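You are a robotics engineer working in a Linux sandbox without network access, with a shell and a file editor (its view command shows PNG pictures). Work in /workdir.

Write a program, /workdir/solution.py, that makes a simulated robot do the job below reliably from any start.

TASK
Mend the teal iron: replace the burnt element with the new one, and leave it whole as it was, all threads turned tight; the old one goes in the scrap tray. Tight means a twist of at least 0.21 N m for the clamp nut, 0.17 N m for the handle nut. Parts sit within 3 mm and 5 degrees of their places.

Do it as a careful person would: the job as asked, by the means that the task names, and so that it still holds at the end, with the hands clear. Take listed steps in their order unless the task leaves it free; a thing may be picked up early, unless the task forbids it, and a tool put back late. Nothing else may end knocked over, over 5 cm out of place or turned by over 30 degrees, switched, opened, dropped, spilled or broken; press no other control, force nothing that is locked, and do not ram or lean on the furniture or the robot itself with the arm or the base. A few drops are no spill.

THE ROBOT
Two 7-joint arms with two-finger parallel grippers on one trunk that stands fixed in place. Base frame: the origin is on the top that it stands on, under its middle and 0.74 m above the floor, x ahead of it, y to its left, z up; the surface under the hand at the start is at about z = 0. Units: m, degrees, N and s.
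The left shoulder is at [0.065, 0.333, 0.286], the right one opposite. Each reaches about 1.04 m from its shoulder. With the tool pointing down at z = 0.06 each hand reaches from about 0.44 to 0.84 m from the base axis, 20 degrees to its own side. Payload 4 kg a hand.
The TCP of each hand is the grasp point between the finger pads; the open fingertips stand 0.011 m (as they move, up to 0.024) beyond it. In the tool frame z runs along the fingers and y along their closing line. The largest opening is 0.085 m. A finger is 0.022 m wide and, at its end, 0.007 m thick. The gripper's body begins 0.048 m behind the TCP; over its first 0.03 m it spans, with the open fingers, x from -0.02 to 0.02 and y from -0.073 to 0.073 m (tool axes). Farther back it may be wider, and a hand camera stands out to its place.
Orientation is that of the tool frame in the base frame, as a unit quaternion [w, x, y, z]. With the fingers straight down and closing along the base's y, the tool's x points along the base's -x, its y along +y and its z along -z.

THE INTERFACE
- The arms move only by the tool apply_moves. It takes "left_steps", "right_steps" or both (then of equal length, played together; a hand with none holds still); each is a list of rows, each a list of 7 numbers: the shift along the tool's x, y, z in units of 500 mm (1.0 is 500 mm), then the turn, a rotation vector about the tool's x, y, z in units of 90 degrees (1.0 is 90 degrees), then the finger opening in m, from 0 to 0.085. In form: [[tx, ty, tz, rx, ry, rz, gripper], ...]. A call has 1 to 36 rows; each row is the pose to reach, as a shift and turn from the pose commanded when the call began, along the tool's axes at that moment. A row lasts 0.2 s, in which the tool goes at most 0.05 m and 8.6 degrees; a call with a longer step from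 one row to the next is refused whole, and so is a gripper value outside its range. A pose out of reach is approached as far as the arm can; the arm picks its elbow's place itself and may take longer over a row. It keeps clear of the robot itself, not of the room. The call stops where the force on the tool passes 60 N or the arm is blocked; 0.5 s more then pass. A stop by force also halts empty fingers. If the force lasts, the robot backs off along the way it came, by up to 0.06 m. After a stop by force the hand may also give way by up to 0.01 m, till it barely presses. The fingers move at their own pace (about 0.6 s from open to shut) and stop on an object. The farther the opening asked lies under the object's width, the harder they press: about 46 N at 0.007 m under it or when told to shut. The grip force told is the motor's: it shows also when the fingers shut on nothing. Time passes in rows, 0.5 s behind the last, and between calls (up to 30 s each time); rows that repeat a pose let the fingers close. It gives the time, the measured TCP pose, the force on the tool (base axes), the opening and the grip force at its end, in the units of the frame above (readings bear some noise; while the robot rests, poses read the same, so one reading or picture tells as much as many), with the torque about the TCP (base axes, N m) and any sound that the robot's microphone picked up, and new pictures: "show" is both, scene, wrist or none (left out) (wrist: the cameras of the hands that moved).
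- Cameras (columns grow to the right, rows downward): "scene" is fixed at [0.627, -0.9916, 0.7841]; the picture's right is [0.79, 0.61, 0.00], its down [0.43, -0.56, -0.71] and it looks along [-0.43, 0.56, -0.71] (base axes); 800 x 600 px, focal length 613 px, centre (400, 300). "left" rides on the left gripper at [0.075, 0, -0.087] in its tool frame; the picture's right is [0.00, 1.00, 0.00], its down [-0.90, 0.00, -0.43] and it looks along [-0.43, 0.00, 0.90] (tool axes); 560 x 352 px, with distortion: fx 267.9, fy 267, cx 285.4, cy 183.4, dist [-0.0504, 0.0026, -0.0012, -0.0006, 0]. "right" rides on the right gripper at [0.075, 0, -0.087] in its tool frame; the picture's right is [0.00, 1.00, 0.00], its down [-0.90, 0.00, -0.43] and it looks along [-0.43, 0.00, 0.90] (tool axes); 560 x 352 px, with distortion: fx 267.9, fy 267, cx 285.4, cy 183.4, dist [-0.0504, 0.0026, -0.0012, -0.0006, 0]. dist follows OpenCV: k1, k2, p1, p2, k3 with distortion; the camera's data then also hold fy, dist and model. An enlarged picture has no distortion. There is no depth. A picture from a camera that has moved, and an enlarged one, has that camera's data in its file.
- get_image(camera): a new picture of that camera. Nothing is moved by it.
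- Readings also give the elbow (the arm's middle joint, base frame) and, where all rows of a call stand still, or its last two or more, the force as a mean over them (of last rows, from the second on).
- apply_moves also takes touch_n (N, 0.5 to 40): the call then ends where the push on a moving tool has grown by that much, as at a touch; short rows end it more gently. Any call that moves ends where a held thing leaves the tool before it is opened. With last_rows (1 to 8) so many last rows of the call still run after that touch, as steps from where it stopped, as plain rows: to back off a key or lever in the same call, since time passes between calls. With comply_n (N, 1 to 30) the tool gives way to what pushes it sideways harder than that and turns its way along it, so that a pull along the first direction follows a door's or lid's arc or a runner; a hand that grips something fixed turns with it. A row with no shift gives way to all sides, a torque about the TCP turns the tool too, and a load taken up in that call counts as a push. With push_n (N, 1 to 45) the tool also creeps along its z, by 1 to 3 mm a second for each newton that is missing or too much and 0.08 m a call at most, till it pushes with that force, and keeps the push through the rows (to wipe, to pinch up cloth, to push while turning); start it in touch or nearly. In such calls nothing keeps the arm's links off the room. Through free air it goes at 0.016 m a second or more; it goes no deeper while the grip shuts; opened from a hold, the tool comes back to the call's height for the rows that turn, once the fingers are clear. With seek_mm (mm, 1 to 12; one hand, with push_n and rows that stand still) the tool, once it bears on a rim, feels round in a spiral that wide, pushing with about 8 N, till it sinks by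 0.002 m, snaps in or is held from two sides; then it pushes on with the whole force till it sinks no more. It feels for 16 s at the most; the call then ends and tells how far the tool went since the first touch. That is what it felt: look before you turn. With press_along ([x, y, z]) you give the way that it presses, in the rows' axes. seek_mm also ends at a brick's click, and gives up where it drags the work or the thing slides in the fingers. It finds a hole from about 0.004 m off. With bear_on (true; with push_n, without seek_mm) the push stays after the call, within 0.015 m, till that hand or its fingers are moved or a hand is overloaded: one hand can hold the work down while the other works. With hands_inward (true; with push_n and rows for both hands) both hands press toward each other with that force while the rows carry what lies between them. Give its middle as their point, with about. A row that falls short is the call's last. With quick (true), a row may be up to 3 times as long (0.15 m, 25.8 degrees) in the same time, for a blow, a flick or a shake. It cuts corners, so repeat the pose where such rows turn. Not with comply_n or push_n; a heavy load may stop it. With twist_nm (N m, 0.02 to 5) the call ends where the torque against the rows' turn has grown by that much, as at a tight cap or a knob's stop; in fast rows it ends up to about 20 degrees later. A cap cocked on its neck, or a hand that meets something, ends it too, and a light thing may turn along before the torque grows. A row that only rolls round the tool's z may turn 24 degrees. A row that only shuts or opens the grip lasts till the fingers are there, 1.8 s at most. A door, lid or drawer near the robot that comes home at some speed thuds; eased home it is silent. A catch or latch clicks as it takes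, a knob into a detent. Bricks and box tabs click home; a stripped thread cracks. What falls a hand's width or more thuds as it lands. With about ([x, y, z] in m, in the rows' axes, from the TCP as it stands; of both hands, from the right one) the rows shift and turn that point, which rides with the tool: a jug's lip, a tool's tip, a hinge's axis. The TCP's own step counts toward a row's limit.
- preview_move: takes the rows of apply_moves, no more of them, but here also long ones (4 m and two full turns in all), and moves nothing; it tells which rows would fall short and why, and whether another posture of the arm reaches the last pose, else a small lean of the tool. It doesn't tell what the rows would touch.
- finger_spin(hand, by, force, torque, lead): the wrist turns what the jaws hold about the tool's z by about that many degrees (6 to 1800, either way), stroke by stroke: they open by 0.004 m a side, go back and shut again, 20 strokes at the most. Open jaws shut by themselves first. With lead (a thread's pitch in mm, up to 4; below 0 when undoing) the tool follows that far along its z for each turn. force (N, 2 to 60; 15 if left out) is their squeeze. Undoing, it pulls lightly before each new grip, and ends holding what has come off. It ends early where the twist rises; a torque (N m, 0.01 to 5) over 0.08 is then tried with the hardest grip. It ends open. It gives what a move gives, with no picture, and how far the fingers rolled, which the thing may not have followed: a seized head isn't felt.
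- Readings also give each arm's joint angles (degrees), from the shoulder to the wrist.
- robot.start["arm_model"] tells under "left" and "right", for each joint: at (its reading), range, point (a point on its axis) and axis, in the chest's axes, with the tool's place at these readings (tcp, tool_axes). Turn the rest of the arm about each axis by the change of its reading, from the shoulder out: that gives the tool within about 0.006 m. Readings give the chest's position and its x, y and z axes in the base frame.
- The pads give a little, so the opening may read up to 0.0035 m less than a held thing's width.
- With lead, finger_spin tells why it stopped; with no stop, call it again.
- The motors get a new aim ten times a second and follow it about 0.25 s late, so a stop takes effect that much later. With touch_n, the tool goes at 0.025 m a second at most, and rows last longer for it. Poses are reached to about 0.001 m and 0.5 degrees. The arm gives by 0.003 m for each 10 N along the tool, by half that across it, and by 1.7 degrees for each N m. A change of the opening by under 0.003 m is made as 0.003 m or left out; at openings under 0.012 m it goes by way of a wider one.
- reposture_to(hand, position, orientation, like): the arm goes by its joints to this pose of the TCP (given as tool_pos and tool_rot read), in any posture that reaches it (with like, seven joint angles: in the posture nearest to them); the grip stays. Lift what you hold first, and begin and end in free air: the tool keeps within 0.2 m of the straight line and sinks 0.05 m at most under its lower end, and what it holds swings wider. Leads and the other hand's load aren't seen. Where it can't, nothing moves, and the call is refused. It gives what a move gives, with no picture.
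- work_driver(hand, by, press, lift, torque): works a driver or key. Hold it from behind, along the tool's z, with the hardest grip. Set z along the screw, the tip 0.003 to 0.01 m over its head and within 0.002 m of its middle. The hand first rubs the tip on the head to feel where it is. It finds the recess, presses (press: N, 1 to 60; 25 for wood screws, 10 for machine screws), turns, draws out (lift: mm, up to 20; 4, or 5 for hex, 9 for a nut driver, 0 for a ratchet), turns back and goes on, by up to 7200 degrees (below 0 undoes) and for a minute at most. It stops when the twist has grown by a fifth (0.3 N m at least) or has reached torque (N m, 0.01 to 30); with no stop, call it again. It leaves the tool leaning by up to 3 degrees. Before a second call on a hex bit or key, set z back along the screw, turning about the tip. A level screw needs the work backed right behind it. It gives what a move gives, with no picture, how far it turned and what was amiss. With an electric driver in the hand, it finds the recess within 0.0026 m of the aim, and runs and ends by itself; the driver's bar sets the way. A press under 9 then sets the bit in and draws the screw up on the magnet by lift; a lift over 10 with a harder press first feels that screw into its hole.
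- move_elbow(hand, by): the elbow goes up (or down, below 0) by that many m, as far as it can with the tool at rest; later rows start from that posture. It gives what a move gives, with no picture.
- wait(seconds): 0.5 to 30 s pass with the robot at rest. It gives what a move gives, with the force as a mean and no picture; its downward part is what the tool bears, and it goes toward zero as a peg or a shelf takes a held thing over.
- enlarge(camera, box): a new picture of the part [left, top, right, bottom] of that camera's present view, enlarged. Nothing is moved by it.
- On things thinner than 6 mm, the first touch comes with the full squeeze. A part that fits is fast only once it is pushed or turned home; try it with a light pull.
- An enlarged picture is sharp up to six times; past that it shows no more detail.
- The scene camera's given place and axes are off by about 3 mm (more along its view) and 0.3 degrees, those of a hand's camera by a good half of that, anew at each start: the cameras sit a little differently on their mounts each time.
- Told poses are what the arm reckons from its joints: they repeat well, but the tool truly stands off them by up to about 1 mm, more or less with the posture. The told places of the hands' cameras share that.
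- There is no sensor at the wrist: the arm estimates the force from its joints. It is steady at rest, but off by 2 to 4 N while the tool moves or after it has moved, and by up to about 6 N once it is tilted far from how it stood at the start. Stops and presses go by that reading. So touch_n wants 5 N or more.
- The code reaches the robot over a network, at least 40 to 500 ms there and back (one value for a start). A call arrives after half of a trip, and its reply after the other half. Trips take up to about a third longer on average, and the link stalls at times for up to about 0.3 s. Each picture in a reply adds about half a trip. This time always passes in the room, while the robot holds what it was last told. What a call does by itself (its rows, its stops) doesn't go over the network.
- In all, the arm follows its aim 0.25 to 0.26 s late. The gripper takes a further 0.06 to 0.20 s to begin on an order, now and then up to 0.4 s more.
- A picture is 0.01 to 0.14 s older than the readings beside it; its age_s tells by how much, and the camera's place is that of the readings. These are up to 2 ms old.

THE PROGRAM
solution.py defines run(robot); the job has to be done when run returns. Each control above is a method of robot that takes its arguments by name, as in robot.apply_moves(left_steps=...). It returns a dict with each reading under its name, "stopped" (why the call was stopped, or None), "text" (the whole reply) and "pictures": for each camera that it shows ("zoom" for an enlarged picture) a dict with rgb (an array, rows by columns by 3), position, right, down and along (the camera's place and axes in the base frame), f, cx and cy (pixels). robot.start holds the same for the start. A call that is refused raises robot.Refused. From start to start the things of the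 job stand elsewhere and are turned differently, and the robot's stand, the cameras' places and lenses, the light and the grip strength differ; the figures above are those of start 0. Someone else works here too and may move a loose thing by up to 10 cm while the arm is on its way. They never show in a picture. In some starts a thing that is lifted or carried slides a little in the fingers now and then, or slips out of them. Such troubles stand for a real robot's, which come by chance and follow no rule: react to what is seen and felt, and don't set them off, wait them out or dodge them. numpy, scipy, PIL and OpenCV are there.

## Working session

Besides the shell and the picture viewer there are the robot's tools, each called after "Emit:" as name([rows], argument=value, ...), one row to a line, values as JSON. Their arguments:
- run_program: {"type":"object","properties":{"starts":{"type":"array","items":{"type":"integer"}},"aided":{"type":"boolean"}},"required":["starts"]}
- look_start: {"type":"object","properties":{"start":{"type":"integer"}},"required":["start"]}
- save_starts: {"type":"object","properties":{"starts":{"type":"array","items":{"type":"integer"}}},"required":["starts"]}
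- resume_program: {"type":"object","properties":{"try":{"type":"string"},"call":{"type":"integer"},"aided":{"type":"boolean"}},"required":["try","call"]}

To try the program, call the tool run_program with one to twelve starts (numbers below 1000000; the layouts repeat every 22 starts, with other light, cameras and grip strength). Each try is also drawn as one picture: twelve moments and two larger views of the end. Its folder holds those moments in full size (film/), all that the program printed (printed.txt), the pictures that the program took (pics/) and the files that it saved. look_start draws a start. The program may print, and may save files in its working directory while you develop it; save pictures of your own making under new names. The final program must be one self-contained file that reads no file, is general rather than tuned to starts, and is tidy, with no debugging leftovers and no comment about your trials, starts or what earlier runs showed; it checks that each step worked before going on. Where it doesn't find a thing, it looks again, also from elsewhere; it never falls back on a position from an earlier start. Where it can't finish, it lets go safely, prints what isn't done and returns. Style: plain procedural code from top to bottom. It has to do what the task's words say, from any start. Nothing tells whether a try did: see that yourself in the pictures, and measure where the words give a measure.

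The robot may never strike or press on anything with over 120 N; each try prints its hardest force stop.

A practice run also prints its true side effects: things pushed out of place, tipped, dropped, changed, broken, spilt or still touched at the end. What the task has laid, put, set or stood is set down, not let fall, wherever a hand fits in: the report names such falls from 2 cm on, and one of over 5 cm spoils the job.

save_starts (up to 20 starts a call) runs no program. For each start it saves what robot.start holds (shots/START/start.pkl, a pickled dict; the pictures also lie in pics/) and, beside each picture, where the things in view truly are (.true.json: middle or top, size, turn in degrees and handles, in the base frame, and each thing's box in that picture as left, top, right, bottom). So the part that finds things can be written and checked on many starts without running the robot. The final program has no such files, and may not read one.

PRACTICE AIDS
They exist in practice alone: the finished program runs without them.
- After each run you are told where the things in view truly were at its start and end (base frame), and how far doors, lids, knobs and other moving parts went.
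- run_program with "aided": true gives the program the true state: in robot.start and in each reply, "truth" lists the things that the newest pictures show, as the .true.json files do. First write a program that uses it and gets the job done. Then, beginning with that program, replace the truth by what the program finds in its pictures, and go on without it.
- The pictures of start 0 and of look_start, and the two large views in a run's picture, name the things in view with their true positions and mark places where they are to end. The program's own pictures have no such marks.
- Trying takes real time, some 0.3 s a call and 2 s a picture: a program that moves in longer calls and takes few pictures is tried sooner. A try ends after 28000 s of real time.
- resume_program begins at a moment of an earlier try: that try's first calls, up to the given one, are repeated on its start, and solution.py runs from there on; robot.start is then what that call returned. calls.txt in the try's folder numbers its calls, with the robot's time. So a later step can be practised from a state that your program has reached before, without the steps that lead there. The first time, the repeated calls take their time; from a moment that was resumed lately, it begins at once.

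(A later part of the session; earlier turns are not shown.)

```bash
cd /workdir; sed -n 1,60p runs/050_start123/log.txt | cut -c1-220
```

```text
@@ find_iron sole #1 5s  scores [0.57] [ 0.1496 -0.5432  0.     89.6784  0.      0.    ]  err [-0.4 -1.2  0. ] yaw -0.3 tilt 0
2 [13] l repos0 {'like': [20.0, 0.0, 0.0, 55.0, 0.0, 100.0, 0.0]} p[0.4241, 0.1953, 0.6061] a[-20.0, -24.9, 180.2] F[-0.1, -0.6, -0.5] T-0.03 w0.0853 q[23, 0, 3, 55, 0, 100, 0]  
3 [18] r repos0 {'like': [20.0, 0.0, 0.0, 55.0, 0.0, 100.0, 0.0]} p[0.424, -0.1954, 0.607] a[20.1, -24.8, 179.8] F[1.8, 0.9, -1.4] T0.01 w0.0853 q[5, 1, -16, 54, 1, 100, 0]  
@@ find_leaflet leaflet #2 1s  scores [0.66] [-0.1514 -0.5176  0.     98.294   0.      0.    ]  
5 [22] r repos0 {'like': [20.0, 0.0, 0.0, 55.0, 0.0, 100.0, 0.0]} p[0.4243, -0.1959, 0.6066] a[19.9, -24.9, 180.0] F[1.4, 0.8, -1.3] T-0.02 w0.0853 q[5, 1, -16, 54, 0, 100, 0]  
plan_travel 1.1310895909999994
6 [25] l repos0 {'like': [38.0, -15.0, -13.0, 44.0, -10.0, 81.0, -1.0]} p[0.2025, 0.014, 0.8584] a[-54.2, -69.6, 174.4] F[0.5, -0.9, -1.9] T-0.3 w0.0853 q[35, -15, -14, 44, -12, 81, 0]  
7 [30] l repos0 {'like': [66.0, 32.0, -2.0, 60.0, -38.0, 72.0, -85.0]} p[0.1309, -0.318, 0.3953] a[18.3, 37.1, 161.3] F[1.2, 2.2, -1.1] T0.22 w0.0853 q[66, 32, -2, 60, -37, 72, -86]  
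8 [34] l repos0 {'like': [64.0, 51.0, 0.0, 51.0, -18.0, 44.0, -134.0]} p[0.3604, -0.4255, 0.2344] a[75.4, 35.1, 167.9] F[0.4, 1.4, -1.7] T-0.04 w0.0853 q[64, 51, 1, 51, -19, 44, -133]  
9 [36] l repos0 {'like': [75.0, 60.0, -0.0, 38.0, -25.0, 54.0, -135.0]} p[0.1689, -0.4933, 0.2054] a[69.9, 35.9, 180.2] F[0.6, 1.0, -1.7] T0.0 w0.0853 q[75, 60, 0, 38, -25, 55, -135]  
10 [38] l apply1  p[0.1683, -0.494, 0.2052] a[69.8, 35.8, 180.3] F[0.8, 1.3, -2.0] T0.03 w0.0853 q[75, 60, 0, 37, -25, 55, -136]  
12 [40] l repos0 {'like': [75.0, 60.0, -0.0, 37.0, -25.0, 55.0, -143.0]} p[0.168, -0.494, 0.2057] a[79.4, 35.6, 185.7] F[0.3, 1.4, -2.2] T0.02 w0.0853 q[76, 60, 1, 38, -26, 55, -143]  
14 [45] l repos0 {'like': [76.0, 60.0, 1.0, 38.0, -26.0, 55.0, -86.0]} p[0.1687, -0.4946, 0.2056] a[14.6, 22.7, 151.2] F[-0.3, 2.4, -2.0] T0.09 w0.0853 q[75, 60, -1, 37, -23, 54, -87]  
16 [50] l repos0 {'like': [75.0, 60.0, -1.0, 37.0, -23.0, 54.0, -29.0]} p[0.1672, -0.495, 0.2059] a[-34.6, -9.8, 145.2] F[0.7, 2.2, -1.7] T0.1 w0.0853 q[74, 60, -3, 37, -21, 55, -30]  
18 [55] l repos0 {'like': [74.0, 60.0, -3.0, 37.0, -21.0, 55.0, 29.0]} p[0.1684, -0.4951, 0.2055] a[-92.6, -34.6, 169.6] F[0.9, 2.2, -1.3] T0.1 w0.0853 q[74, 60, -6, 37, -19, 54, 28]  
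20 [60] l repos0 {'like': [74.0, 60.0, -6.0, 37.0, -19.0, 54.0, 86.0]} p[0.1683, -0.4957, 0.2059] a[-159.6, -25.3, 206.3] F[0.1, 1.7, -1.1] T0.17 w0.0853 q[73, 61, -8, 36, -16, 54, 85]  
22 [65] l repos0 {'like': [73.0, 61.0, -8.0, 36.0, -16.0, 54.0, 143.0]} p[0.1669, -0.4962, 0.2058] a[149.9, 6.7, 215.2] F[0.3, 1.7, -2.0] T0.1 w0.0853 q[72, 61, -12, 36, -12, 54, 142]  
@@ calibrate sole #9 5s None scores [0.71, 0.71, 0.57, 0.71, 0.67, 0.67, 0.45, 0.67, 0.56, 0.57, 0.57, 0.57] [ 0.1501 -0.5408  0.     89.9439  0.      0.    ] moved 2.6 err [0.1 1.2 0. ] yaw -0.1 tilt 0 [ 0.5615  0.0764 
plan_travel 0.7464861359999997
24 [69] l repos0 {'like': [68.0, 43.0, -10.0, 27.0, -21.0, 53.0, 135.0]} p[0.2104, -0.4925, 0.5678] a[165.1, 13.3, 242.9] F[1.6, 1.5, -2.8] T-0.23 w0.0853 q[67, 43, -14, 27, -17, 52, 134]  
25 [77] l repos0 {'like': [57.0, 4.0, -10.0, 59.0, 9.0, 101.0, 3.0]} p[0.2598, -0.01, 0.5581] a[-68.2, -16.8, 188.9] F[-0.3, -0.8, 0.3] T-0.16 w0.0853 q[61, 3, -5, 59, 9, 100, 3]  
26 [80] l repos0 {'like': [20.0, 0.0, 0.0, 55.0, 0.0, 100.0, 0.0]} p[0.424, 0.1956, 0.6059] a[-20.1, -25.1, 180.1] F[0.1, -2.3, 0.5] T-0.07 w0.0853 q[36, -1, 16, 56, 0, 100, 0]  
27 [89] r repos0 {'like': [-67.0, -4.0, -0.0, 128.0, 0.0, 56.0, 157.0]} p[0.1496, -0.5404, 0.2217] a[89.8, 0.2, 179.8] F[0.4, 0.1, 0.1] T0.13 w0.0853 q[-62, -5, 5, 128, 0, 56, 156]  
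28 [90] r apply1  p[0.1499, -0.5405, 0.2219] a[89.8, 0.2, 179.8] F[0.4, 0.1, 0.3] T0.13 w0.0853 q[-62, -5, 5, 128, 0, 56, 156]  
30 [92] r repos0 {'like': [-62.0, -5.0, 5.0, 128.0, 0.0, 56.0, 143.0]} p[0.1499, -0.5405, 0.2219] a[76.8, 0.2, 179.9] F[0.0, -0.2, 0.8] T0.22 w0.0853 q[-62, -5, 5, 128, 0, 56, 143]  
32 [97] r repos0 {'like': [-62.0, -5.0, 5.0, 128.0, 0.0, 56.0, 86.0]} p[0.1499, -0.5402, 0.2215] a[19.7, 0.3, 179.7] F[-0.1, -1.0, -0.5] T0.11 w0.0853 q[-64, -5, 2, 128, 1, 56, 86]  
34 [102] r repos0 {'like': [-64.0, -5.0, 2.0, 128.0, 1.0, 56.0, 29.0]} p[0.15, -0.5403, 0.2212] a[-37.6, -0.0, 179.6] F[-0.1, 0.6, -0.4] T0.05 w0.0853 q[-66, -5, 0, 128, 0, 56, 29]  
36 [107] r repos0 {'like': [-66.0, -5.0, 0.0, 128.0, 0.0, 56.0, -29.0]} p[0.1502, -0.5404, 0.2209] a[-95.3, -0.3, 180.0] F[0.2, 0.1, -0.4] T0.0 w0.0853 q[-69, -5, -2, 128, 0, 56, -28]  
38 [112] r repos0 {'like': [-69.0, -5.0, -2.0, 128.0, 0.0, 56.0, -86.0]} p[0.1498, -0.5408, 0.2207] a[-153.2, -0.1, 180.3] F[0.7, -1.0, -0.7] T0.01 w0.0853 q[-71, -4, -4, 128, 0, 56, -86]  
40 [117] r repos0 {'like': [-71.0, -4.0, -4.0, 128.0, -0.0, 56.0, -143.0]} p[0.1497, -0.5408, 0.2205] a[149.0, 0.2, 180.2] F[1.9, 0.2, 0.0] T0.15 w0.0853 q[-74, -4, -6, 128, 0, 56, -143]  
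@@ calibrate sole #16 5s None scores [0.75, 0.75, 0.55, 0.75, 0.69, 0.69, 0.68, 0.69, 0.61, 0.61, 0.62, 0.62] [ 0.1486 -0.5425  0.     89.767   0.      0.    ] moved 2.4 err [-1.4 -0.5  0. ] yaw -0.2 tilt 0 [ 0.7715  1.0
42 [120] l repos0 {'like': [20.0, 0.0, 0.0, 55.0, 0.0, 100.0, 0.0]} p[0.4243, 0.1961, 0.6066] a[-20.0, -24.9, 179.9] F[0.5, -2.3, 0.0] T-0.05 w0.0853 q[36, 0, 16, 55, 0, 100, 0]  
43 [123] r repos0 {'like': [-77.0, 18.0, 0.0, 90.0, 8.0, 80.0, -135.0]} p[0.108, -0.7196, 0.2864] a[149.8, -10.6, 179.9] F[0.8, 0.5, 0.3] T0.12 w0.0853 q[-78, 18, -1, 90, 8, 80, -135]  
44 [124] r apply1  p[0.1083, -0.7193, 0.2867] a[150.0, -10.5, 180.0] F[0.6, 0.7, 0.4] T0.13 w0.0853 q[-78, 18, -1, 90, 8, 80, -135]  
@@ locate tray #19 4s None scores [0.83, 0.83, 0.83, 0.83, 0.85, 0.85] [  0.114   -0.7632   0.     -21.9012   0.       0.    ] moved 108.4 err [-3.  -1.2 -0. ] yaw 0.1 tilt None
48 [138] r repos0 {'like': [20.0, 0.0, 0.0, 55.0, 0.0, 100.0, 0.0]} p[0.4246, -0.196, 0.6057] a[20.2, -24.9, 179.9] F[1.2, 0.2, -0.8] T0.04 w0.0853 q[7, 0, -13, 55, 0, 100, 0]  
plan_travel 0.7364725029999981
49 [140] l repos0 {'like': [39.0, -9.0, 2.0, 41.0, 4.0, 114.0, -7.0]} p[0.291, 0.177, 0.7139] a[-27.8, -34.7, 178.1] F[-0.6, -2.2, 0.4] T-0.07 w0.0853 q[38, -9, 0, 41, 4, 113, -6]  
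50 [147] l repos0 {'like': [64.0, 27.0, -32.0, 30.0, 13.0, 91.0, -118.0]} p[0.1725, -0.2666, 0.5868] a[28.4, 18.1, 150.5] F[0.8, 1.1, -0.1] T-0.11 w0.0853 q[64, 27, -32, 31, 13, 91, -118]  
51 [150] l repos0 {'like': [70.0, 50.0, -0.0, 36.0, -4.0, 93.0, -101.0]} p[0.2523, -0.2833, 0.2649] a[29.9, 4.7, 179.8] F[-1.9, 0.2, -0.7] T0.09 w0.0853 q[70, 50, 0, 37, -4, 92, -100]  
52 [151] l apply1  p[0.2526, -0.2831, 0.2659] a[30.0, 4.7, 179.7] F[-1.9, 0.5, -0.5] T0.09 w0.0853 q[70, 50, 0, 37, -4, 92, -100]  
@@ locate new element #22 15s None scores [0.52, 0.49, 0.52, 0.51, 0.51, 0.43, 0.48, 0.68, 0.5, 0.67, 0.51, 0.5] [ 0.2234 -0.2876  0.     46.4554  0.      0.    ] moved 121.3 err [-0.9  0.2 -0.5] yaw 0.5 tilt 0
>> PRINT Stopped, as survey only. Not done: take the rear nut off; take the front nut off; take the handle off; take the knob off; take the hood off; take the clamp nut off; take the plate off; scrap the burnt element; f
## [151] free_hands
```

```bash
cd /workdir && ls && ls src dev && cat build.sh && wc -l src/*.py && ./build.sh final && cmp solution.py /tmp/final_v1.py && echo same
```

```text
__pycache__
build.sh
dev
kin.py
mk.sh
mont.py
pics
runs
shots
solution.py
src
start0
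dev:
cam.py
ed.py
emu.py
lib.py
log.py
mkresume.py
mm.sh
mounts.py
offline.py
omap.py
part1.py
recs.py
resid.py
see.py
st.py
t1.py
t2.py
t_handle.py
t_held.py
t_rep.py
t_rep2.py
t_right.py
t_right2.py
t_right3.py
t_sight.py
tr.sh
truth.py
tumble.py
twist.py
x_flip.py
x_flip2.py
x_rest.py
x_survey.py
x_twist.py
z.py

src:
a_kin.py
b_model.py
c_plan.py
d_move.py
e_see.py
f_job.py
#!/bin/sh
# build.sh final | log | truth
cd /workdir; cat src/[a-f]*.py > solution.py
[ "$1" = truth ] && cat dev/truth.py >> solution.py
[ "$1" != final ] && cat dev/log.py >> solution.py
[ -n "$2" ] && cat "$2" >> solution.py
python -m py_compile solution.py
  153 src/a_kin.py
  166 src/b_model.py
  578 src/c_plan.py
  128 src/d_move.py
  560 src/e_see.py
  446 src/f_job.py
 2031 total
same
```

```bash
cd /workdir && cat src/c_plan.py
```

```text
# ---------------------------------------------------------------- planning

def joints(hand):
    return np.radians(NOW[hand + '_joint angles'])


def arm_balls(hand, q):
    """The arm from the upper arm to the gripper as balls: their middles for many postures, and their radii."""
    T, points, _ = forward(hand, q)
    shoulder, elbow, wrist = points[:, 1], points[:, 3], points[:, 5]
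    middles = np.r_[np.linspace(shoulder, elbow, 9)[3:], np.linspace(elbow, wrist, 8)[1:],
                    np.linspace(wrist, T[:, :3, 3] - 0.135 * T[:, :3, 2], 6)[1:]]
    return middles.transpose(1, 0, 2), np.r_[[0.049] * 5, 0.068, [0.043] * 6, 0.056, [0.04] * 5]


def column(hand):
    return np.linspace(ARM[hand]['points'][0, :3] * [1, 1, 0], ARM[hand]['shoulder'], 15)


def obstacles(hand, but=(), other=None):
    """What a hand has to keep off, as points with a radius each; other: the other arm's posture and opening."""
    far = OTHER[hand]
    q, opening = other or (ARM[far]['rest'], WIDE)
    middles, radii = arm_balls(far, q[None])
    boxes = hand_boxes(opening)
    gripper = np.r_[corners(boxes).reshape(-1, 3), boxes.mean(1)]
    groups = [(middles[0], radii + np.r_[[0.02] * 15, 0.017, 0.012, 0.006]),
              (moved(forward(far, q[None])[0][0], gripper), 0.01),
              (np.r_[column(far), column(hand)], 0.05 + 0.014 * NOW['care']), (TRUNK, 0.015)]
    for name, T in PLACE.items():
        if name not in but:
            margin = MARGIN.get(name, 0.001 if name in FITTED else 0.006)
            groups.append((moved(T, SKIN[name]), max(margin * NOW['care'], 0.001)))
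    return (np.concatenate([points for points, _ in groups]).astype(np.float32),
            np.concatenate([np.broadcast_to(radius, len(points)) for points, radius in groups]).astype(np.float32))


def boxes_clear(T, boxes, cloud):
    """For each pose T, whether the boxes that ride on it keep off the bench top and the obstacles."""
    low, high = boxes[:, 0], boxes[:, 1]
    middle, half = (low.min(0) + high.max(0)) / 2, (high.max(0) - low.min(0)) / 2
    points, radii = cloud
    clear = T[:, 2, 3] + np.minimum(T[:, None, 2, :3] * low, T[:, None, 2, :3] * high).sum(2).min(1) > 0.001
    centres = moved(T, middle[None])[:, 0].astype(np.float32)
    reach = np.linalg.norm(half) + radii
    near = (points ** 2).sum(1) - 2 * centres @ points.T + (centres ** 2).sum(1)[:, None] < reach ** 2
    for k in np.flatnonzero(clear):
        local, radius = (points[near[k]] - T[k, :3, 3]) @ T[k, :3, :3], radii[near[k]]
        close = (np.abs(local - middle) < half + radius[:, None]).all(1)
        outside = np.maximum(np.maximum(low - local[close, None], local[close, None] - high), 0)
        clear[k] = ((outside ** 2).sum(2).min(1) > radius[close] ** 2).all()
    return clear


def arm_clear(hand, q, cloud, spare=0.):
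    middles, sizes = arm_balls(hand, q)
    sizes = sizes + spare * (np.arange(len(sizes)) < 14)
    points, radii = cloud
    high = points[:, 2] + radii > (middles[..., 2] - sizes).min()
    gaps = np.linalg.norm(middles[:, :, None].astype(np.float32) - points[high], axis=-1) - radii[high]
    return (gaps > sizes[:, None]).all() and (middles[..., 2] > sizes).all()


def divided(paths, step=0.02, turn=12):
    """Paths of key poses, all cut into the same short steps."""
    pieces = [paths[:, :1]]
    for a, b in zip(paths.transpose(1, 0, 2), paths.transpose(1, 0, 2)[1:]):
        count = max(np.linalg.norm((b - a)[:, :3], axis=1).max() / step, np.abs(b - a)[:, 3:].sum(1).max() / turn)
        pieces.append(np.linspace(a, b, int(count) + 2, axis=1)[:, 1:])
    return np.concatenate(pieces, 1)


def first_clear(hand, paths, opening, cloud, start=None, also=None):
    """The number of the first path that the arm can follow without touching, and its first and last posture."""
    paths = np.asarray(paths, float)
    if not len(paths):
        return None
    boxes, backward = hand_boxes(opening), NOW['backward'] and start is None
    swings = np.array([0, -25, 25, -50, 50]) + 25 * NOW['jitter'] if start is None else [0]
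    hopeful = np.flatnonzero(within_reach(hand, matrices(paths)).all(1))[:600]
    for batch in np.array_split(hopeful, [8, 40, 120, 240, 360, 480]):
        if not len(batch):
            break
        T = matrices(divided(paths[batch])[:, ::-1 if backward else 1])
        q = postures(hand, T[:, 0], swings) if start is None else np.tile(start, (len(T), 1))
        sound, track = np.ones(len(q), bool), []
        for goals in np.repeat(T, len(swings), axis=0).transpose(1, 0, 2, 3):
            q, miss = inverse(hand, goals, q, 2)
            sound &= (miss < 0.004) & within_limits(hand, q)
            track.append(q)
        tracks = np.stack(track, 1).reshape(len(T), len(swings), -1, 7)
        for number, poses, ways, fine in zip(batch, T, tracks, sound.reshape(len(T), -1)):
            if fine.any() and (also is None or also(number)) and boxes_clear(poses, boxes, cloud).all():
                for way in sorted(ways[fine], key=lambda way: np.abs(way[:, 2]).max()):
                    ends = way[[-1, 0] if backward else [0, -1]]
                    if arm_clear(hand, way[::2], cloud) and (start is not None or arm_clear(hand, ends, cloud, 0.012)):
                        return (number, *ends)
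    return None


def joint_line_clear(hand, a, b, cloud):
    """Whether the arm can go straight in its joints from a to b."""
    q = np.linspace(a, b, int(np.abs(b - a).max() / 0.06) + 4)[1:-1]
    T, points, _ = forward(hand, q)
    upper_arm = np.linspace(points[:, 1], points[:, 3], 6, axis=1)
    T[:, 2, 3] -= 0.015 * np.sin(np.linspace(0, np.pi, len(T))) ** 2
    unfolded = np.linalg.norm(upper_arm - moved(T, np.array([[0, 0, -0.05]])), axis=2).min() > 0.13
    return unfolded and arm_clear(hand, q[::2], cloud) and boxes_clear(T, hand_boxes(ARM[hand]['opening']), cloud).all()


def gaps_to(T, boxes, points):
    """How far each point is from the boxes that ride on T."""
    local = moved(np.linalg.inv(T), points)[:, None]
    return np.linalg.norm(np.maximum(np.maximum(boxes[:, 0] - local, local - boxes[:, 1]), 0), axis=2).min(1)


def eased(hand, cloud):
    """The obstacles with no wider margins than the arm has from them now."""
    points, radii = cloud
    middles, sizes = arm_balls(hand, joints(hand)[None])
    gaps = np.minimum((np.linalg.norm(points[:, None] - middles, axis=2) - sizes).min(1),
                      gaps_to(forward(hand, joints(hand)[None])[0][0], hand_boxes(ARM[hand]['opening']), points))
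    return points[gaps > 0.003], np.minimum(radii, gaps - 0.003)[gaps > 0.003].astype(np.float32)


def plan_travel(hand, goal, cloud):
    """Postures that lead through free air to the goal: two trees of them are grown till they meet."""
    start = joints(hand)
    if joint_line_clear(hand, start, goal, cloud):
        return [goal]
    trees = [[[start]], [[goal]]]
    for count in range(1500):
        mine, theirs = trees[count % 2], trees[1 - count % 2]
        branch = mine[RANDOM.integers(len(mine))]
        upward = RANDOM.normal([0, -0.5, 0, -0.2, 0, 0, 0], [0.6, 0.3, 0.6, 0.4, 0.7, 0.5, 0.9])
        q = branch[-1] + RANDOM.uniform(0.1, 0.5) * upward
        if within_limits(hand, q) and joint_line_clear(hand, branch[-1], q, cloud):
            mine.append(branch + [q])
            nearest = min(theirs, key=lambda way: np.abs(way[-1] - q).sum())
            if joint_line_clear(hand, q, nearest[-1], cloud):
                way = (mine[-1] + nearest[::-1])[::1 if count % 2 == 0 else -1]
                for k in range(len(way) - 2, 0, -1):
                    if joint_line_clear(hand, way[k - 1], way[k + 1], cloud):
                        del way[k]
                return way[1:]
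    raise Trouble('no free way for the %s arm' % hand)


def rest_posture(hand):
    """A posture with the hand high up, away from the iron, the wall and the other arm's way to the iron."""
    bearings = np.radians(np.arange(-80, 50, 10))
    q = np.zeros((len(bearings), 7)) + np.radians([0, 0, 0, 55, 0, 100, 0])
    q[:, 0] = ARM[hand]['side'] * bearings
    tools = forward(hand, q)[0][:, :3, 3]
    local = moved(np.linalg.inv(PLACE['jig']), tools)
    way = np.linspace(ARM[OTHER[hand]]['shoulder'], PLACE['jig'][:3, 3] + [0.15, 0, 0], 20)
    room = np.minimum(np.hypot(0.8 * local[:, 0], local[:, 1]), 1.6 * cKDTree(way[:, :2]).query(tools[:, :2])[0])
    return q[np.argmax(np.minimum(room, 0.6) - 5 * np.maximum(local[:, 1] - 0.22, 0))]


def doubt(scale, count=None):
    """Costs by chance that grow as a step keeps going wrong, so that it is tried in other ways."""
    return RANDOM.uniform(0, scale * max(NOW['troubles'] - 1, 0), count)


def by_reach(point):
    """The hands, with the one first that reaches a point best."""
    return sorted(HANDS, key=lambda hand: abs(np.linalg.norm((point - ARM[hand]['shoulder'])[:2]) - 0.47) + doubt(0.15))


def grips(name, T, by_studs=False):
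    """The ways to grip a part at T, and what each costs; no finger fits between an element's block and the stud."""
    if name in TUMBLING and not upright(T):
        leans = np.r_[[28, 37, 45, 53] * (name in ROUND), 60, 66, 73, 90:181:15] + 6 * abs(NOW['jitter'])
        ways = list(itertools.product([0] if name in ROUND else (STUD, -STUD), (90, 270), np.r_[leans, -leans]))
        costs = [abs(abs(lean) % 90 - 45) / 15 * (name in ROUND) for _, _, lean in ways]
        return np.array([pinching(name, *way) for way in ways]), costs + doubt(1, len(ways))
    if name in ROUND:
        ways = itertools.product(np.arange(0, 360, 30) + 30 * NOW['jitter'], (0, 6, -6, 14, -14, 24, -24), [0])
    elif 'element' in name:
        leans = np.array([12, 18, 24, 30, 37, 44, 52, 0, -13, -26]) + 6 * NOW['jitter']
        ways = [(spin, way * lean, 0) for spin, way in ((0, 1), (180, -1)) for lean in leans]
        ways += [] if by_studs else itertools.product((90, 270), (0, 14, -14, 28, -28, 42), [0])
    else:
        tilt = 1.5 if name == 'handle' else 3
        leans = np.array([0, 5, -5, 12, -12, 20, -20, 30, -30]) + 6 * NOW['jitter']
        ways = itertools.product((0, 180), leans, (0, tilt, -tilt))
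    ways = list(ways)
    costs = [abs(lean) / 8 + 0.3 * (lean < 0) + 2.5 * (tilt != 0) + 5 * ('element' in name and spin % 180 != 0)
             for spin, lean, tilt in ways]
    return np.array([gripping(name, *way) for way in ways]), costs + doubt(1, len(ways))


def overdue():
    return time.process_time() > NOW['until']


def persistently(plan, *args, rounds=5):
    """What a planner gives; where it finds nothing in time, it tries the grips in between, and closer margins."""
    for jitter, backward, care in ((0, False, 1), (0, True, 1), (0.5, False, 1),
                                   (-0.25, True, 0.6), (0.25, False, 0.35))[:rounds]:
        NOW.update(jitter=jitter, backward=backward, care=care, until=time.process_time() + PATIENCE)
        route = plan(*args)
        if route:
            break
    NOW.update(jitter=0, backward=False, care=1, until=np.inf)
    return route


def seat(name):
    """Where a part comes to rest on the iron: a nut does so on top of its thread."""
    return PLACE['sole'] @ SEAT[name] @ pose(z=TURNS * PITCH.get(name, 0))


def upright(T):
    return T[2, 2] > 0.85


def over_iron(name, T):
    return np.linalg.norm((T - seat(name))[:2, 3]) < 0.008 and T[2, 3] > 0.01 and upright(T)


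def at_home(name):
    """Whether a part is on the iron and all the way down."""
    if name in ROUND:
        return name in FITTED and PLACE[name][2, 3] < seat(name)[2, 3] + 0.006
    return name in FITTED and apart(PLACE[name], seat(name)) < 0.005


def in_tray(name, T):
    return (np.abs(moved(np.linalg.inv(PLACE['tray']) @ T, SKIN[name])).max(0) < [0.104, 0.054, 0.03]).all()


def can_grip(hand, name, T, cloud):
    """Whether the hand can come down to each of the poses T, with its fingers open for that part."""
    fine = within_reach(hand, T) & within_reach(hand, matrices(hovering(numbers(T))))
    for height in (0, 0.03, 0.06):
        fine[fine] = boxes_clear(pose(z=height) @ T[fine], hand_boxes(GRIP[name][3]), cloud)
    return fine


def can_take(name, T, holds, clouds):
    """Whether an arm can come down to a part at T in any of its holds; holds and clouds are given for each hand."""
    for hand, some in holds.items():
        ends = numbers((T @ some)[can_grip(hand, name, T @ some, clouds[hand])])
        if first_clear(hand, np.stack([hovering(ends), ends], 1), GRIP[name][3], clouds[hand]):
            return True
    return False


def plan_carry(hand, name, goals, helper=None, hold=None):
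    """A clear route that takes a part up, across and down to one of the goals; given a hold, from where it is held.

    The route's key poses are: above the part, at it, lifted, half way, over the goal, at it, and above it."""
    cloud, told = obstacles(hand, [name]), ARM[hand]['told']
    if hold is None:
        start = PLACE[name]
        holds, costs = grips(name, start, name in FITTED or over_iron(name, goals[0]))
        fine = can_grip(hand, name, start @ holds, obstacles(hand, [name], helper))
        holds, costs = holds[fine], costs[fine] + np.abs(wrapped(numbers(start @ holds[fine])[:, 3] - told[3])) / 150
        if name == 'knob' and name in FITTED:
            # A stretched arm has little strength left to pull with, so its wrist should lean toward the shoulder.
            wrists = (start @ holds @ pose(z=-WRIST))[:, :2, 3]
            costs += 45 * np.maximum(np.linalg.norm(wrists - ARM[hand]['shoulder'][:2], axis=1) - 0.52, 0)
    else:
        start, holds, costs = matrices(told) @ np.linalg.inv(hold), hold[None], np.zeros(1)
    if upright(goals[0]) and (name in PITCH or name == 'knob' and not over_iron(name, goals[0])):
        yaws = numbers(start)[3] + np.array([0, 45, -45, 90, -90, 150, -150])
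        goals = [pose(*goal[:3, 3], yaw) for goal in goals for yaw in yaws]
    goals = np.array(goals)
    fine = can_grip(hand, name, (goals @ holds[:, None]).reshape(-1, 4, 4), cloud)
    pairs = np.argwhere(fine.reshape(-1, len(goals)))
    if not len(pairs):
        return None
    grip_of, goal_of = pairs[::len(pairs) // 600 + 1].T
    top = SPINDLE_TOP if name in ('knob', 'clamp nut') else STUD_TOP
    lowest = np.array([max(top + 0.014 if over_iron(name, T) else T[2, 3] + 0.035 for T in (start, goal))
                       for goal in goals])
    pair, long_way, extra, bulge = np.array(list(itertools.product(
        range(len(grip_of)), (0, 1), (0.012, 0, 0.06, 0.12), (0, 0.04, -0.04, 0.1, -0.1)))).T
    grip_of, goal_of = grip_of[pair.astype(int)], goal_of[pair.astype(int)]
    a = numbers(start @ holds[grip_of], told)
    b = numbers(goals[goal_of] @ holds[grip_of], a)
    b[:, 3] -= long_way * np.copysign(360, b[:, 3] - a[:, 3])
    lifted = raised(a, lowest[goal_of] + extra - start[2, 3])
    over = raised(b, lowest[goal_of] + extra - goals[goal_of, 2, 3])
    aside = (b - a)[:, [1, 0]] * [-1, 1]
    half_way = (lifted + over) / 2
< truncated lines 290-298 >
... cloud[0], np.where(beside > 0.003, np.minimum(cloud[1], beside - 0.002), cloud[1])

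    def part_clear(number):
        T = matrices(divided(paths[order[number], None, 2:5])[0]) @ np.linalg.inv(holds[grip_of[order[number]]])
        on_bench = moved(np.linalg.inv(PLACE['jig']), T[:, :3, 3])[:, 1].min() > BENCH_EDGE
        return on_bench and boxes_clear(T, body, around_part).all()

    if hold is None:
        found = first_clear(hand, paths[order], GRIP[name][3], cloud, also=part_clear)
    else:
        found = first_clear(hand, paths[order, 1:], GRIP[name][3], cloud, joints(hand), part_clear)
    if not found:
        return None
    k = order[found[0]]
    return dict(hand=hand, posture=found[1], last=found[2], keys=paths[k], hold=holds[grip_of[k]],
                goal=goals[goal_of[k]], cost=costs[k])


def plan_move(name, goals):
    """The better hand's route that brings a part to one of the goals."""
    routes = []
    for handicap, hand in enumerate(by_reach(PLACE['sole'][:3, 3])):
        if not routes or routes[0]['cost'] > 2:
            route = plan_carry(hand, name, goals)
            if route:
                routes.append(dict(route, cost=route['cost'] + handicap))
    return min(routes, key=lambda route: route['cost'], default=None)


def lying(name, roll):
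    """The pose of a part that rests on the bench, rolled over that far."""
    return pose(z=-moved(pose(roll=roll), SKIN[name])[:, 2].min(), roll=roll)


def free_spots(name, yaw_step=30, roll=0):
    """Free places on the bench for a part, and what each costs."""
    taken = [moved(T, SKIN[other]) for other, T in [*PLACE.items(), *SPOT.items()] if other != name and T[2, 3] < 0.04]
    taken += [moved(PLACE['tray'], at_height(filling(SOLIDS['tray'][0][0], 0.015), 0)), TRUNK, *AVOID]
    taken += [at_height(filling(disc(0.056, *column(hand)[0, :2]), 0.015), 0) for hand in HANDS]
    taken.append(moved(PLACE['leaflet'], at_height(filling(slab(-0.21, 0.21, 0.2, v=0.11), 0.02), 0)))
    tree = cKDTree(np.concatenate(taken)[:, :2])
    along, _, _, opening = GRIP[name]
    fingers = disc(opening / 2 + 0.004)[::4] if name in ROUND else slab(along - 0.011, along + 0.011, opening / 2)[::10]
    room = at_height(np.concatenate([spaced(outline, 0.015)[0] for outline, _, _ in SOLIDS[name]] + [fingers]), 0)
    if roll:
        room = moved(lying(name, roll), SKIN[name][::8])
    grid = np.array(list(itertools.product(np.arange(-0.34, 0.34, 0.01), np.arange(BENCH_EDGE + 0.03, 0.36, 0.01), [0],
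                                           range(0, 360 if roll or name not in ROUND else 1, yaw_step), [0], [0])))
    grid = grid[tree.query((PLACE['jig'] @ matrices(grid))[:, :2, 3])[0] > 0.02]
    spots = PLACE['jig'] @ matrices(grid)
    gap = tree.query(moved(spots, room)[..., :2], distance_upper_bound=0.04)[0].min(1)
    edge = moved(matrices(grid), room)[..., 1].min(1) - BENCH_EDGE
    posts = cKDTree([[0, 0]] + [column(hand)[0, :2] for hand in HANDS]).query(spots[:, :2, 3])[0]
    in_line = np.abs(grid[:, 1]) < 0.06
    cost = (np.hypot(grid[:, 0], grid[:, 1]) - 4 * np.minimum(gap, 0.03) - 2 * np.minimum(edge, 0.06)
            - 3 * np.minimum(posts, 0.13) + 0.06 * in_line + np.abs(wrapped(grid[:, 3])) / 1500)
    if WANTED and 'element' not in name:
        cost += 0.3 * (cKDTree(WANTED).query(moved(spots, room)[..., :2], distance_upper_bound=0.02)[0].min(1) < 0.015)
    kept = np.zeros(len(spots), bool)
    if name in SPOT:
        kept = (np.abs(spots - SPOT[name]) * [0.05 * (name not in ROUND), 0, 0, 1]).max((1, 2)) < 0.005
    free = (gap > np.where(kept, 0.004, 0.009)) & (edge > -0.022)
    spots, cost = spots[free] @ lying(name, roll), (cost - kept)[free]
    hood = (SPOT if 'hood' in FITTED else PLACE).get('hood')
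    if name == 'plate' and hood is not None:
        spots, cost = np.r_[spots, [hood @ pose(-0.008, z=SOLIDS['hood'][1][2])]], np.r_[cost, -0.2]
    return spots, cost


def plan_parking(name, hands=None, helper=None):
    """A route to a free spot for a part: to the one kept for it, if that is still free."""
    spots, cost = free_spots(name)
    for hand in hands or by_reach(PLACE[name][:3, 3]):
        holds, costs = grips(name, PLACE[name])
        fine = can_grip(hand, name, PLACE[name] @ holds, obstacles(hand, [name], helper))
        T = spots[:, None] @ holds[fine]
        reached = within_reach(hand, T, 0.004) & within_reach(hand, pose(z=0.14) @ T, 0.004)
        total = cost + np.where(reached, costs[fine] / 10, np.inf).min(1, initial=np.inf)
        routes = []
        for _ in range(40):
            best = min((route['cost'] for route in routes), default=np.inf)
            if total.min(initial=np.inf) + 0.1 >= best or overdue():
                break
            k = np.argmin(total)
            route = plan_carry(hand, name, [spots[k]], helper)
            if route:
                routes.append(dict(route, cost=cost[k] + route['cost'] / 10))
            else:
                total += 0.06 * (np.linalg.norm((spots - spots[k])[:, :2, 3], axis=1) < 0.06)
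            total[np.abs((spots - spots[k]) * [0.04, 0.04, 0, 1]).max((1, 2)) < 0.025] = np.inf
        if routes:
            return min(routes, key=lambda route: route['cost'])
    return None


def without(names, plan, *args):
    """What a planner gives once those parts are off the iron."""
    away = {name: PLACE.pop(name) for name in names if name in FITTED}
    route = plan(*args)
    PLACE.update(away)
    return route


def plan_staging(name, goals):
    """A route to a spot from which a hand can bring a part to one of the goals, once the iron is open for it.

    A part that has fallen over is laid on its side there."""
    now, above = PLACE[name], list(SEAT)[:list(SEAT).index(name)]
    roll = 0 if upright(now) else np.copysign(90, now[2, 1] + 0.1)
    clouds, legs, tries = {hand: obstacles(hand, [name]) for hand in HANDS}, [{}, {}], 0
    first, second = (grips(name, now, by_studs)[0] for by_studs in (name in FITTED, over_iron(name, goals[0])))
    first, second = (holds[(pose(roll=roll) @ holds)[:, 2, 2] < -0.2] for holds in (first, second))
    for hand in HANDS:
        opened = without(above, obstacles, hand, [name])
        legs[0][hand] = first[[can_take(name, now, {hand: hold[None]}, clouds) for hold in first]]
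        legs[1][hand] = second[np.any([can_grip(hand, name, goal @ second, opened) for goal in goals], 0)]
    if not all(any(map(len, leg.values())) for leg in legs):
        return None
    spots, cost = free_spots(name, 20, roll)
    for leg in legs:
        cost[~np.any([within_reach(hand, spots[:, None] @ leg[hand], 0.005).any(1) for hand in HANDS], 0)] = np.inf
    while cost.min(initial=np.inf) < np.inf and tries < 30 and not overdue():
        spot = spots[np.argmin(cost)]
        cost[np.abs(spots - spot).max((1, 2)) < 0.015] = np.inf
        if all(can_take(name, spot, leg, clouds) for leg in legs):
            route, tries = plan_move(name, [spot]), tries + 1
            PLACE[name] = spot
            onward = route and without(above, plan_move, name, goals)
            PLACE[name] = now
            if onward:
                return route
        cost += 0.01 * (np.abs((spots - spot) * [0.06, 0.06, 0, 1]).max((1, 2)) < 0.04)
    return None


def roomy_spots(name):
    """Some spots where a hand that leans far can stand a fallen part up, and from which it can be taken again."""
    spots, cost = free_spots(name)
    clouds, found = {hand: obstacles(hand, [name]) for hand in HANDS}, []
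    pinches, plain = grips(name, PLACE[name])[0], grips(name, pose())[0]
    legs = [dict.fromkeys(HANDS, holds) for holds in (pinches[pinches[:, 2, 2] < -0.2], plain)]
    for spot in spots[np.argsort(cost)[::5]]:
        if len(found) < 30 and all(apart(spot, other) > 0.04 for other in found) and not overdue():
            found += [spot] * all(can_take(name, spot, leg, clouds) for leg in legs)
    return found


def plan_shifting(name):
    """A route that takes a fallen part, just as it lies, to a spot with more room round it."""
    spots = free_spots(name, 45, 90 * round(numbers(PLACE[name])[5] / 90))[0]
    points = obstacles('left', [name])[0]
    tall = cKDTree(points[(points[:, 2] > 0.02) & (points[:, 2] < 0.2), :2])
    gain = tall.query(spots[:, :2, 3])[0] - tall.query(PLACE[name][:2, 3])[0]
    for _ in range(20):
        if gain.max(initial=0) < 0.015:
            break
        away = np.linalg.norm((spots - spots[np.argmax(gain)])[:, :2, 3], axis=1)
        route = plan_move(name, spots[away < 0.001])
        if route:
            return route
        gain[away < 0.03] = 0
    return None


def plan_righting(name):
    """A route that stands a fallen part up, or else lays it on its side for that, or else shifts it."""
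    goals = roomy_spots(name)
    route = goals and (plan_move(name, goals) or plan_staging(name, goals))
    for _ in range(7):
        if goals and not route and on_end(name, PLACE[name]):
            PLACE[name] = PLACE[name] @ pose(yaw=135)
            route = plan_staging(name, goals)
    return route or plan_shifting(name)


def tray_goals():
    return [PLACE['tray'] @ pose(z=TRAY_FLOOR, yaw=yaw) @ pose(-0.002) for yaw in (0, 180)]


def room_taken(name, route):
    """The points over which the hand is low at the ends of a part's route."""
    boxes = corners(hand_boxes(GRIP[name][3]))
    hand = np.linspace(boxes[:, :4], boxes[:, 4:], 3).reshape(-1, 3)
    hand = moved(matrices(route['keys'][[1, 5]]), hand).reshape(-1, 3)
    return hand[hand[:, 2] < 0.07]


def keep_spots():
    """Share out the bench before anything is laid on it: room for the elements' ways, then the largest part first.

    Tell whether each part has a spot and the new element still has a way to the iron."""
    order, home = list(SEAT), [seat('new element')]
    SPOT.clear()
    WANTED.clear()
    for name, goals in (('burnt element', tray_goals()), ('new element', home)):
        route = without(order[:order.index(name)], plan_move, name, goals)
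        if route:
            WANTED.extend(room_taken(name, route)[:, :2])
    for name in ('hood', 'plate', 'handle', 'knob', 'clamp nut', 'front nut', 'rear nut'):
        route = without(order[:order.index(name)], persistently, plan_parking, name)
        if not route:
            return False
        SPOT[name] = route['goal']
    now = dict(PLACE)
    PLACE.update(SPOT)
    route = without(['burnt element'], plan_move, 'new element', home)
    PLACE.update(now)
    return bool(route)


def round_nut(name, spins, lean):
    """The tool's poses as it grips a nut from those sides."""
    turns = np.outer(spins, [0, 0, 0, 1, 0, 0])
    return numbers(pose(*PLACE[name][:3, 3]) @ matrices(turns) @ gripping(name, 0, lean), turns + [0, 0, 0, 0, 0, 180])


def plan_strokes(name, way):
    """The longest clear stroke for turning a nut that way (1 undoes)."""
    opening, best = GRIP[name][3], None
    for handicap, hand in enumerate(by_reach(PLACE[name][:3, 3])):
        cloud, options = obstacles(hand, [name]), []
        for lean in (0, 4, -4, 9, -9, 15, -15, 24, -24):
            spins = numbers(PLACE['sole'])[3] + way * np.arange(0, 360, 10) + 10 * NOW['jitter']
            T = matrices(round_nut(name, spins, lean))
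            free = within_reach(hand, T) & boxes_clear(T, hand_boxes(opening), cloud)
            for first, count in itertools.product(range(36), (14, 12, 10, 8, 6, 4)):
                cost = 0.3 * handicap + 10 / count + abs(lean) / 30 + 0.2 * (lean != 0) + doubt(0.3)
                if free[(first + np.arange(count + 1)) % 36].all() and (not best or cost < best['cost']):
                    swept = spins[first] + way * np.linspace(0, 10 * count, 13)
                    options.append(dict(hand=hand, cost=cost, lean=lean, spins=swept))
        options.sort(key=lambda option: option['cost'])
        paths = [round_nut(name, option['spins'], option['lean']) for option in options]
        found = first_clear(hand, [[hovering(path[0]), *path] for path in paths], opening, cloud)
        if found:
            best = dict(options[found[0]], posture=found[1], keys=[hovering(paths[found[0]][0])])
    return best


def plan_knob():
    """A way for one hand to press on the hood, and a route for the other to take the knob meanwhile."""
    deck, plinth = SOLIDS['hood'][0][2], SOLIDS['hood'][1][2]
    for hand in sorted(HANDS, key=lambda hand: np.linalg.norm(ARM[hand]['shoulder'] - PLACE['knob'][:3, 3])):
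        helper, alone = OTHER[hand], plan_parking('knob', [hand])
        if not alone:
            continue
        points, radii = obstacles(helper)
        pulling = inverse(hand, matrices([alone['keys'][1]]), alone['posture'][None], 10)[0]
        middles, sizes = arm_balls(hand, np.r_[[alone['posture']], pulling])
        cloud = np.r_[points, middles[0], middles[1]].astype(np.float32), np.r_[radii, sizes, sizes]
        for spots, opening in (([(0.038, 0, plinth), (-0.038, 0, plinth)], 0.024),
                               ([(u, v, plinth) for u in (0.034, -0.034) for v in (0.013, -0.013)], 0),
                               ([(u, v, deck) for u in (0.022, -0.022) for v in (0.034, -0.034)], 0)):
            options = []
            for lean, (u, v, z), yaw in itertools.product((-45, 55, 45, 62, -36), spots, range(0, 360, 10)):
                if opening == 0 or yaw % 180 == 0:
                    tip = PLACE['hood'] @ pose(u, v, z + 0.004, yaw, -lean, 180)
                    touch = tip @ pose(0.011 * np.sign(lean), 0, -finger_end(opening))
                    options.append([numbers(touch @ pose(z=-0.09)), numbers(touch)])
            for _ in range(4):
                found = first_clear(helper, options, opening, cloud)
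                if not found:
                    break
                keys, options = options[found[0]], options[found[0] + 1:]
                pressing = inverse(helper, matrices([keys[1]]), found[1][None], 10)[0][0]
                route = plan_parking('knob', [hand], (pressing, opening))
                if route and arm_clear(hand, route['posture'][None], obstacles(hand, other=(pressing, opening))):
                    return dict(route, helper=dict(hand=helper, keys=keys, opening=opening, posture=found[1]))
    return None


def plan_view(hand, point, distance, turn=0):
    """A pose and a posture from which a hand's camera looks down at a point."""
    options = []
    for yaw, slant in itertools.product(range(0, 360, 30), (15, 0, 30, 42)):
        camera = pose(*point, yaw, slant, 180) @ pose(z=-distance)
        six = numbers(camera @ pose(pitch=25.5) @ pose(-0.075, 0, 0.087))
        options.append((abs(slant - 12) / 20 + abs(wrapped(yaw - ARM[hand]['told'][3] - turn)) / 120, [six]))
    options = [keys for _, keys in sorted(options, key=lambda option: option[0])]
    points, radii = obstacles(hand)
    found = first_clear(hand, options, WIDE, (points, radii + 0.015))
    return found and dict(hand=hand, keys=options[found[0]], posture=found[1])
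```

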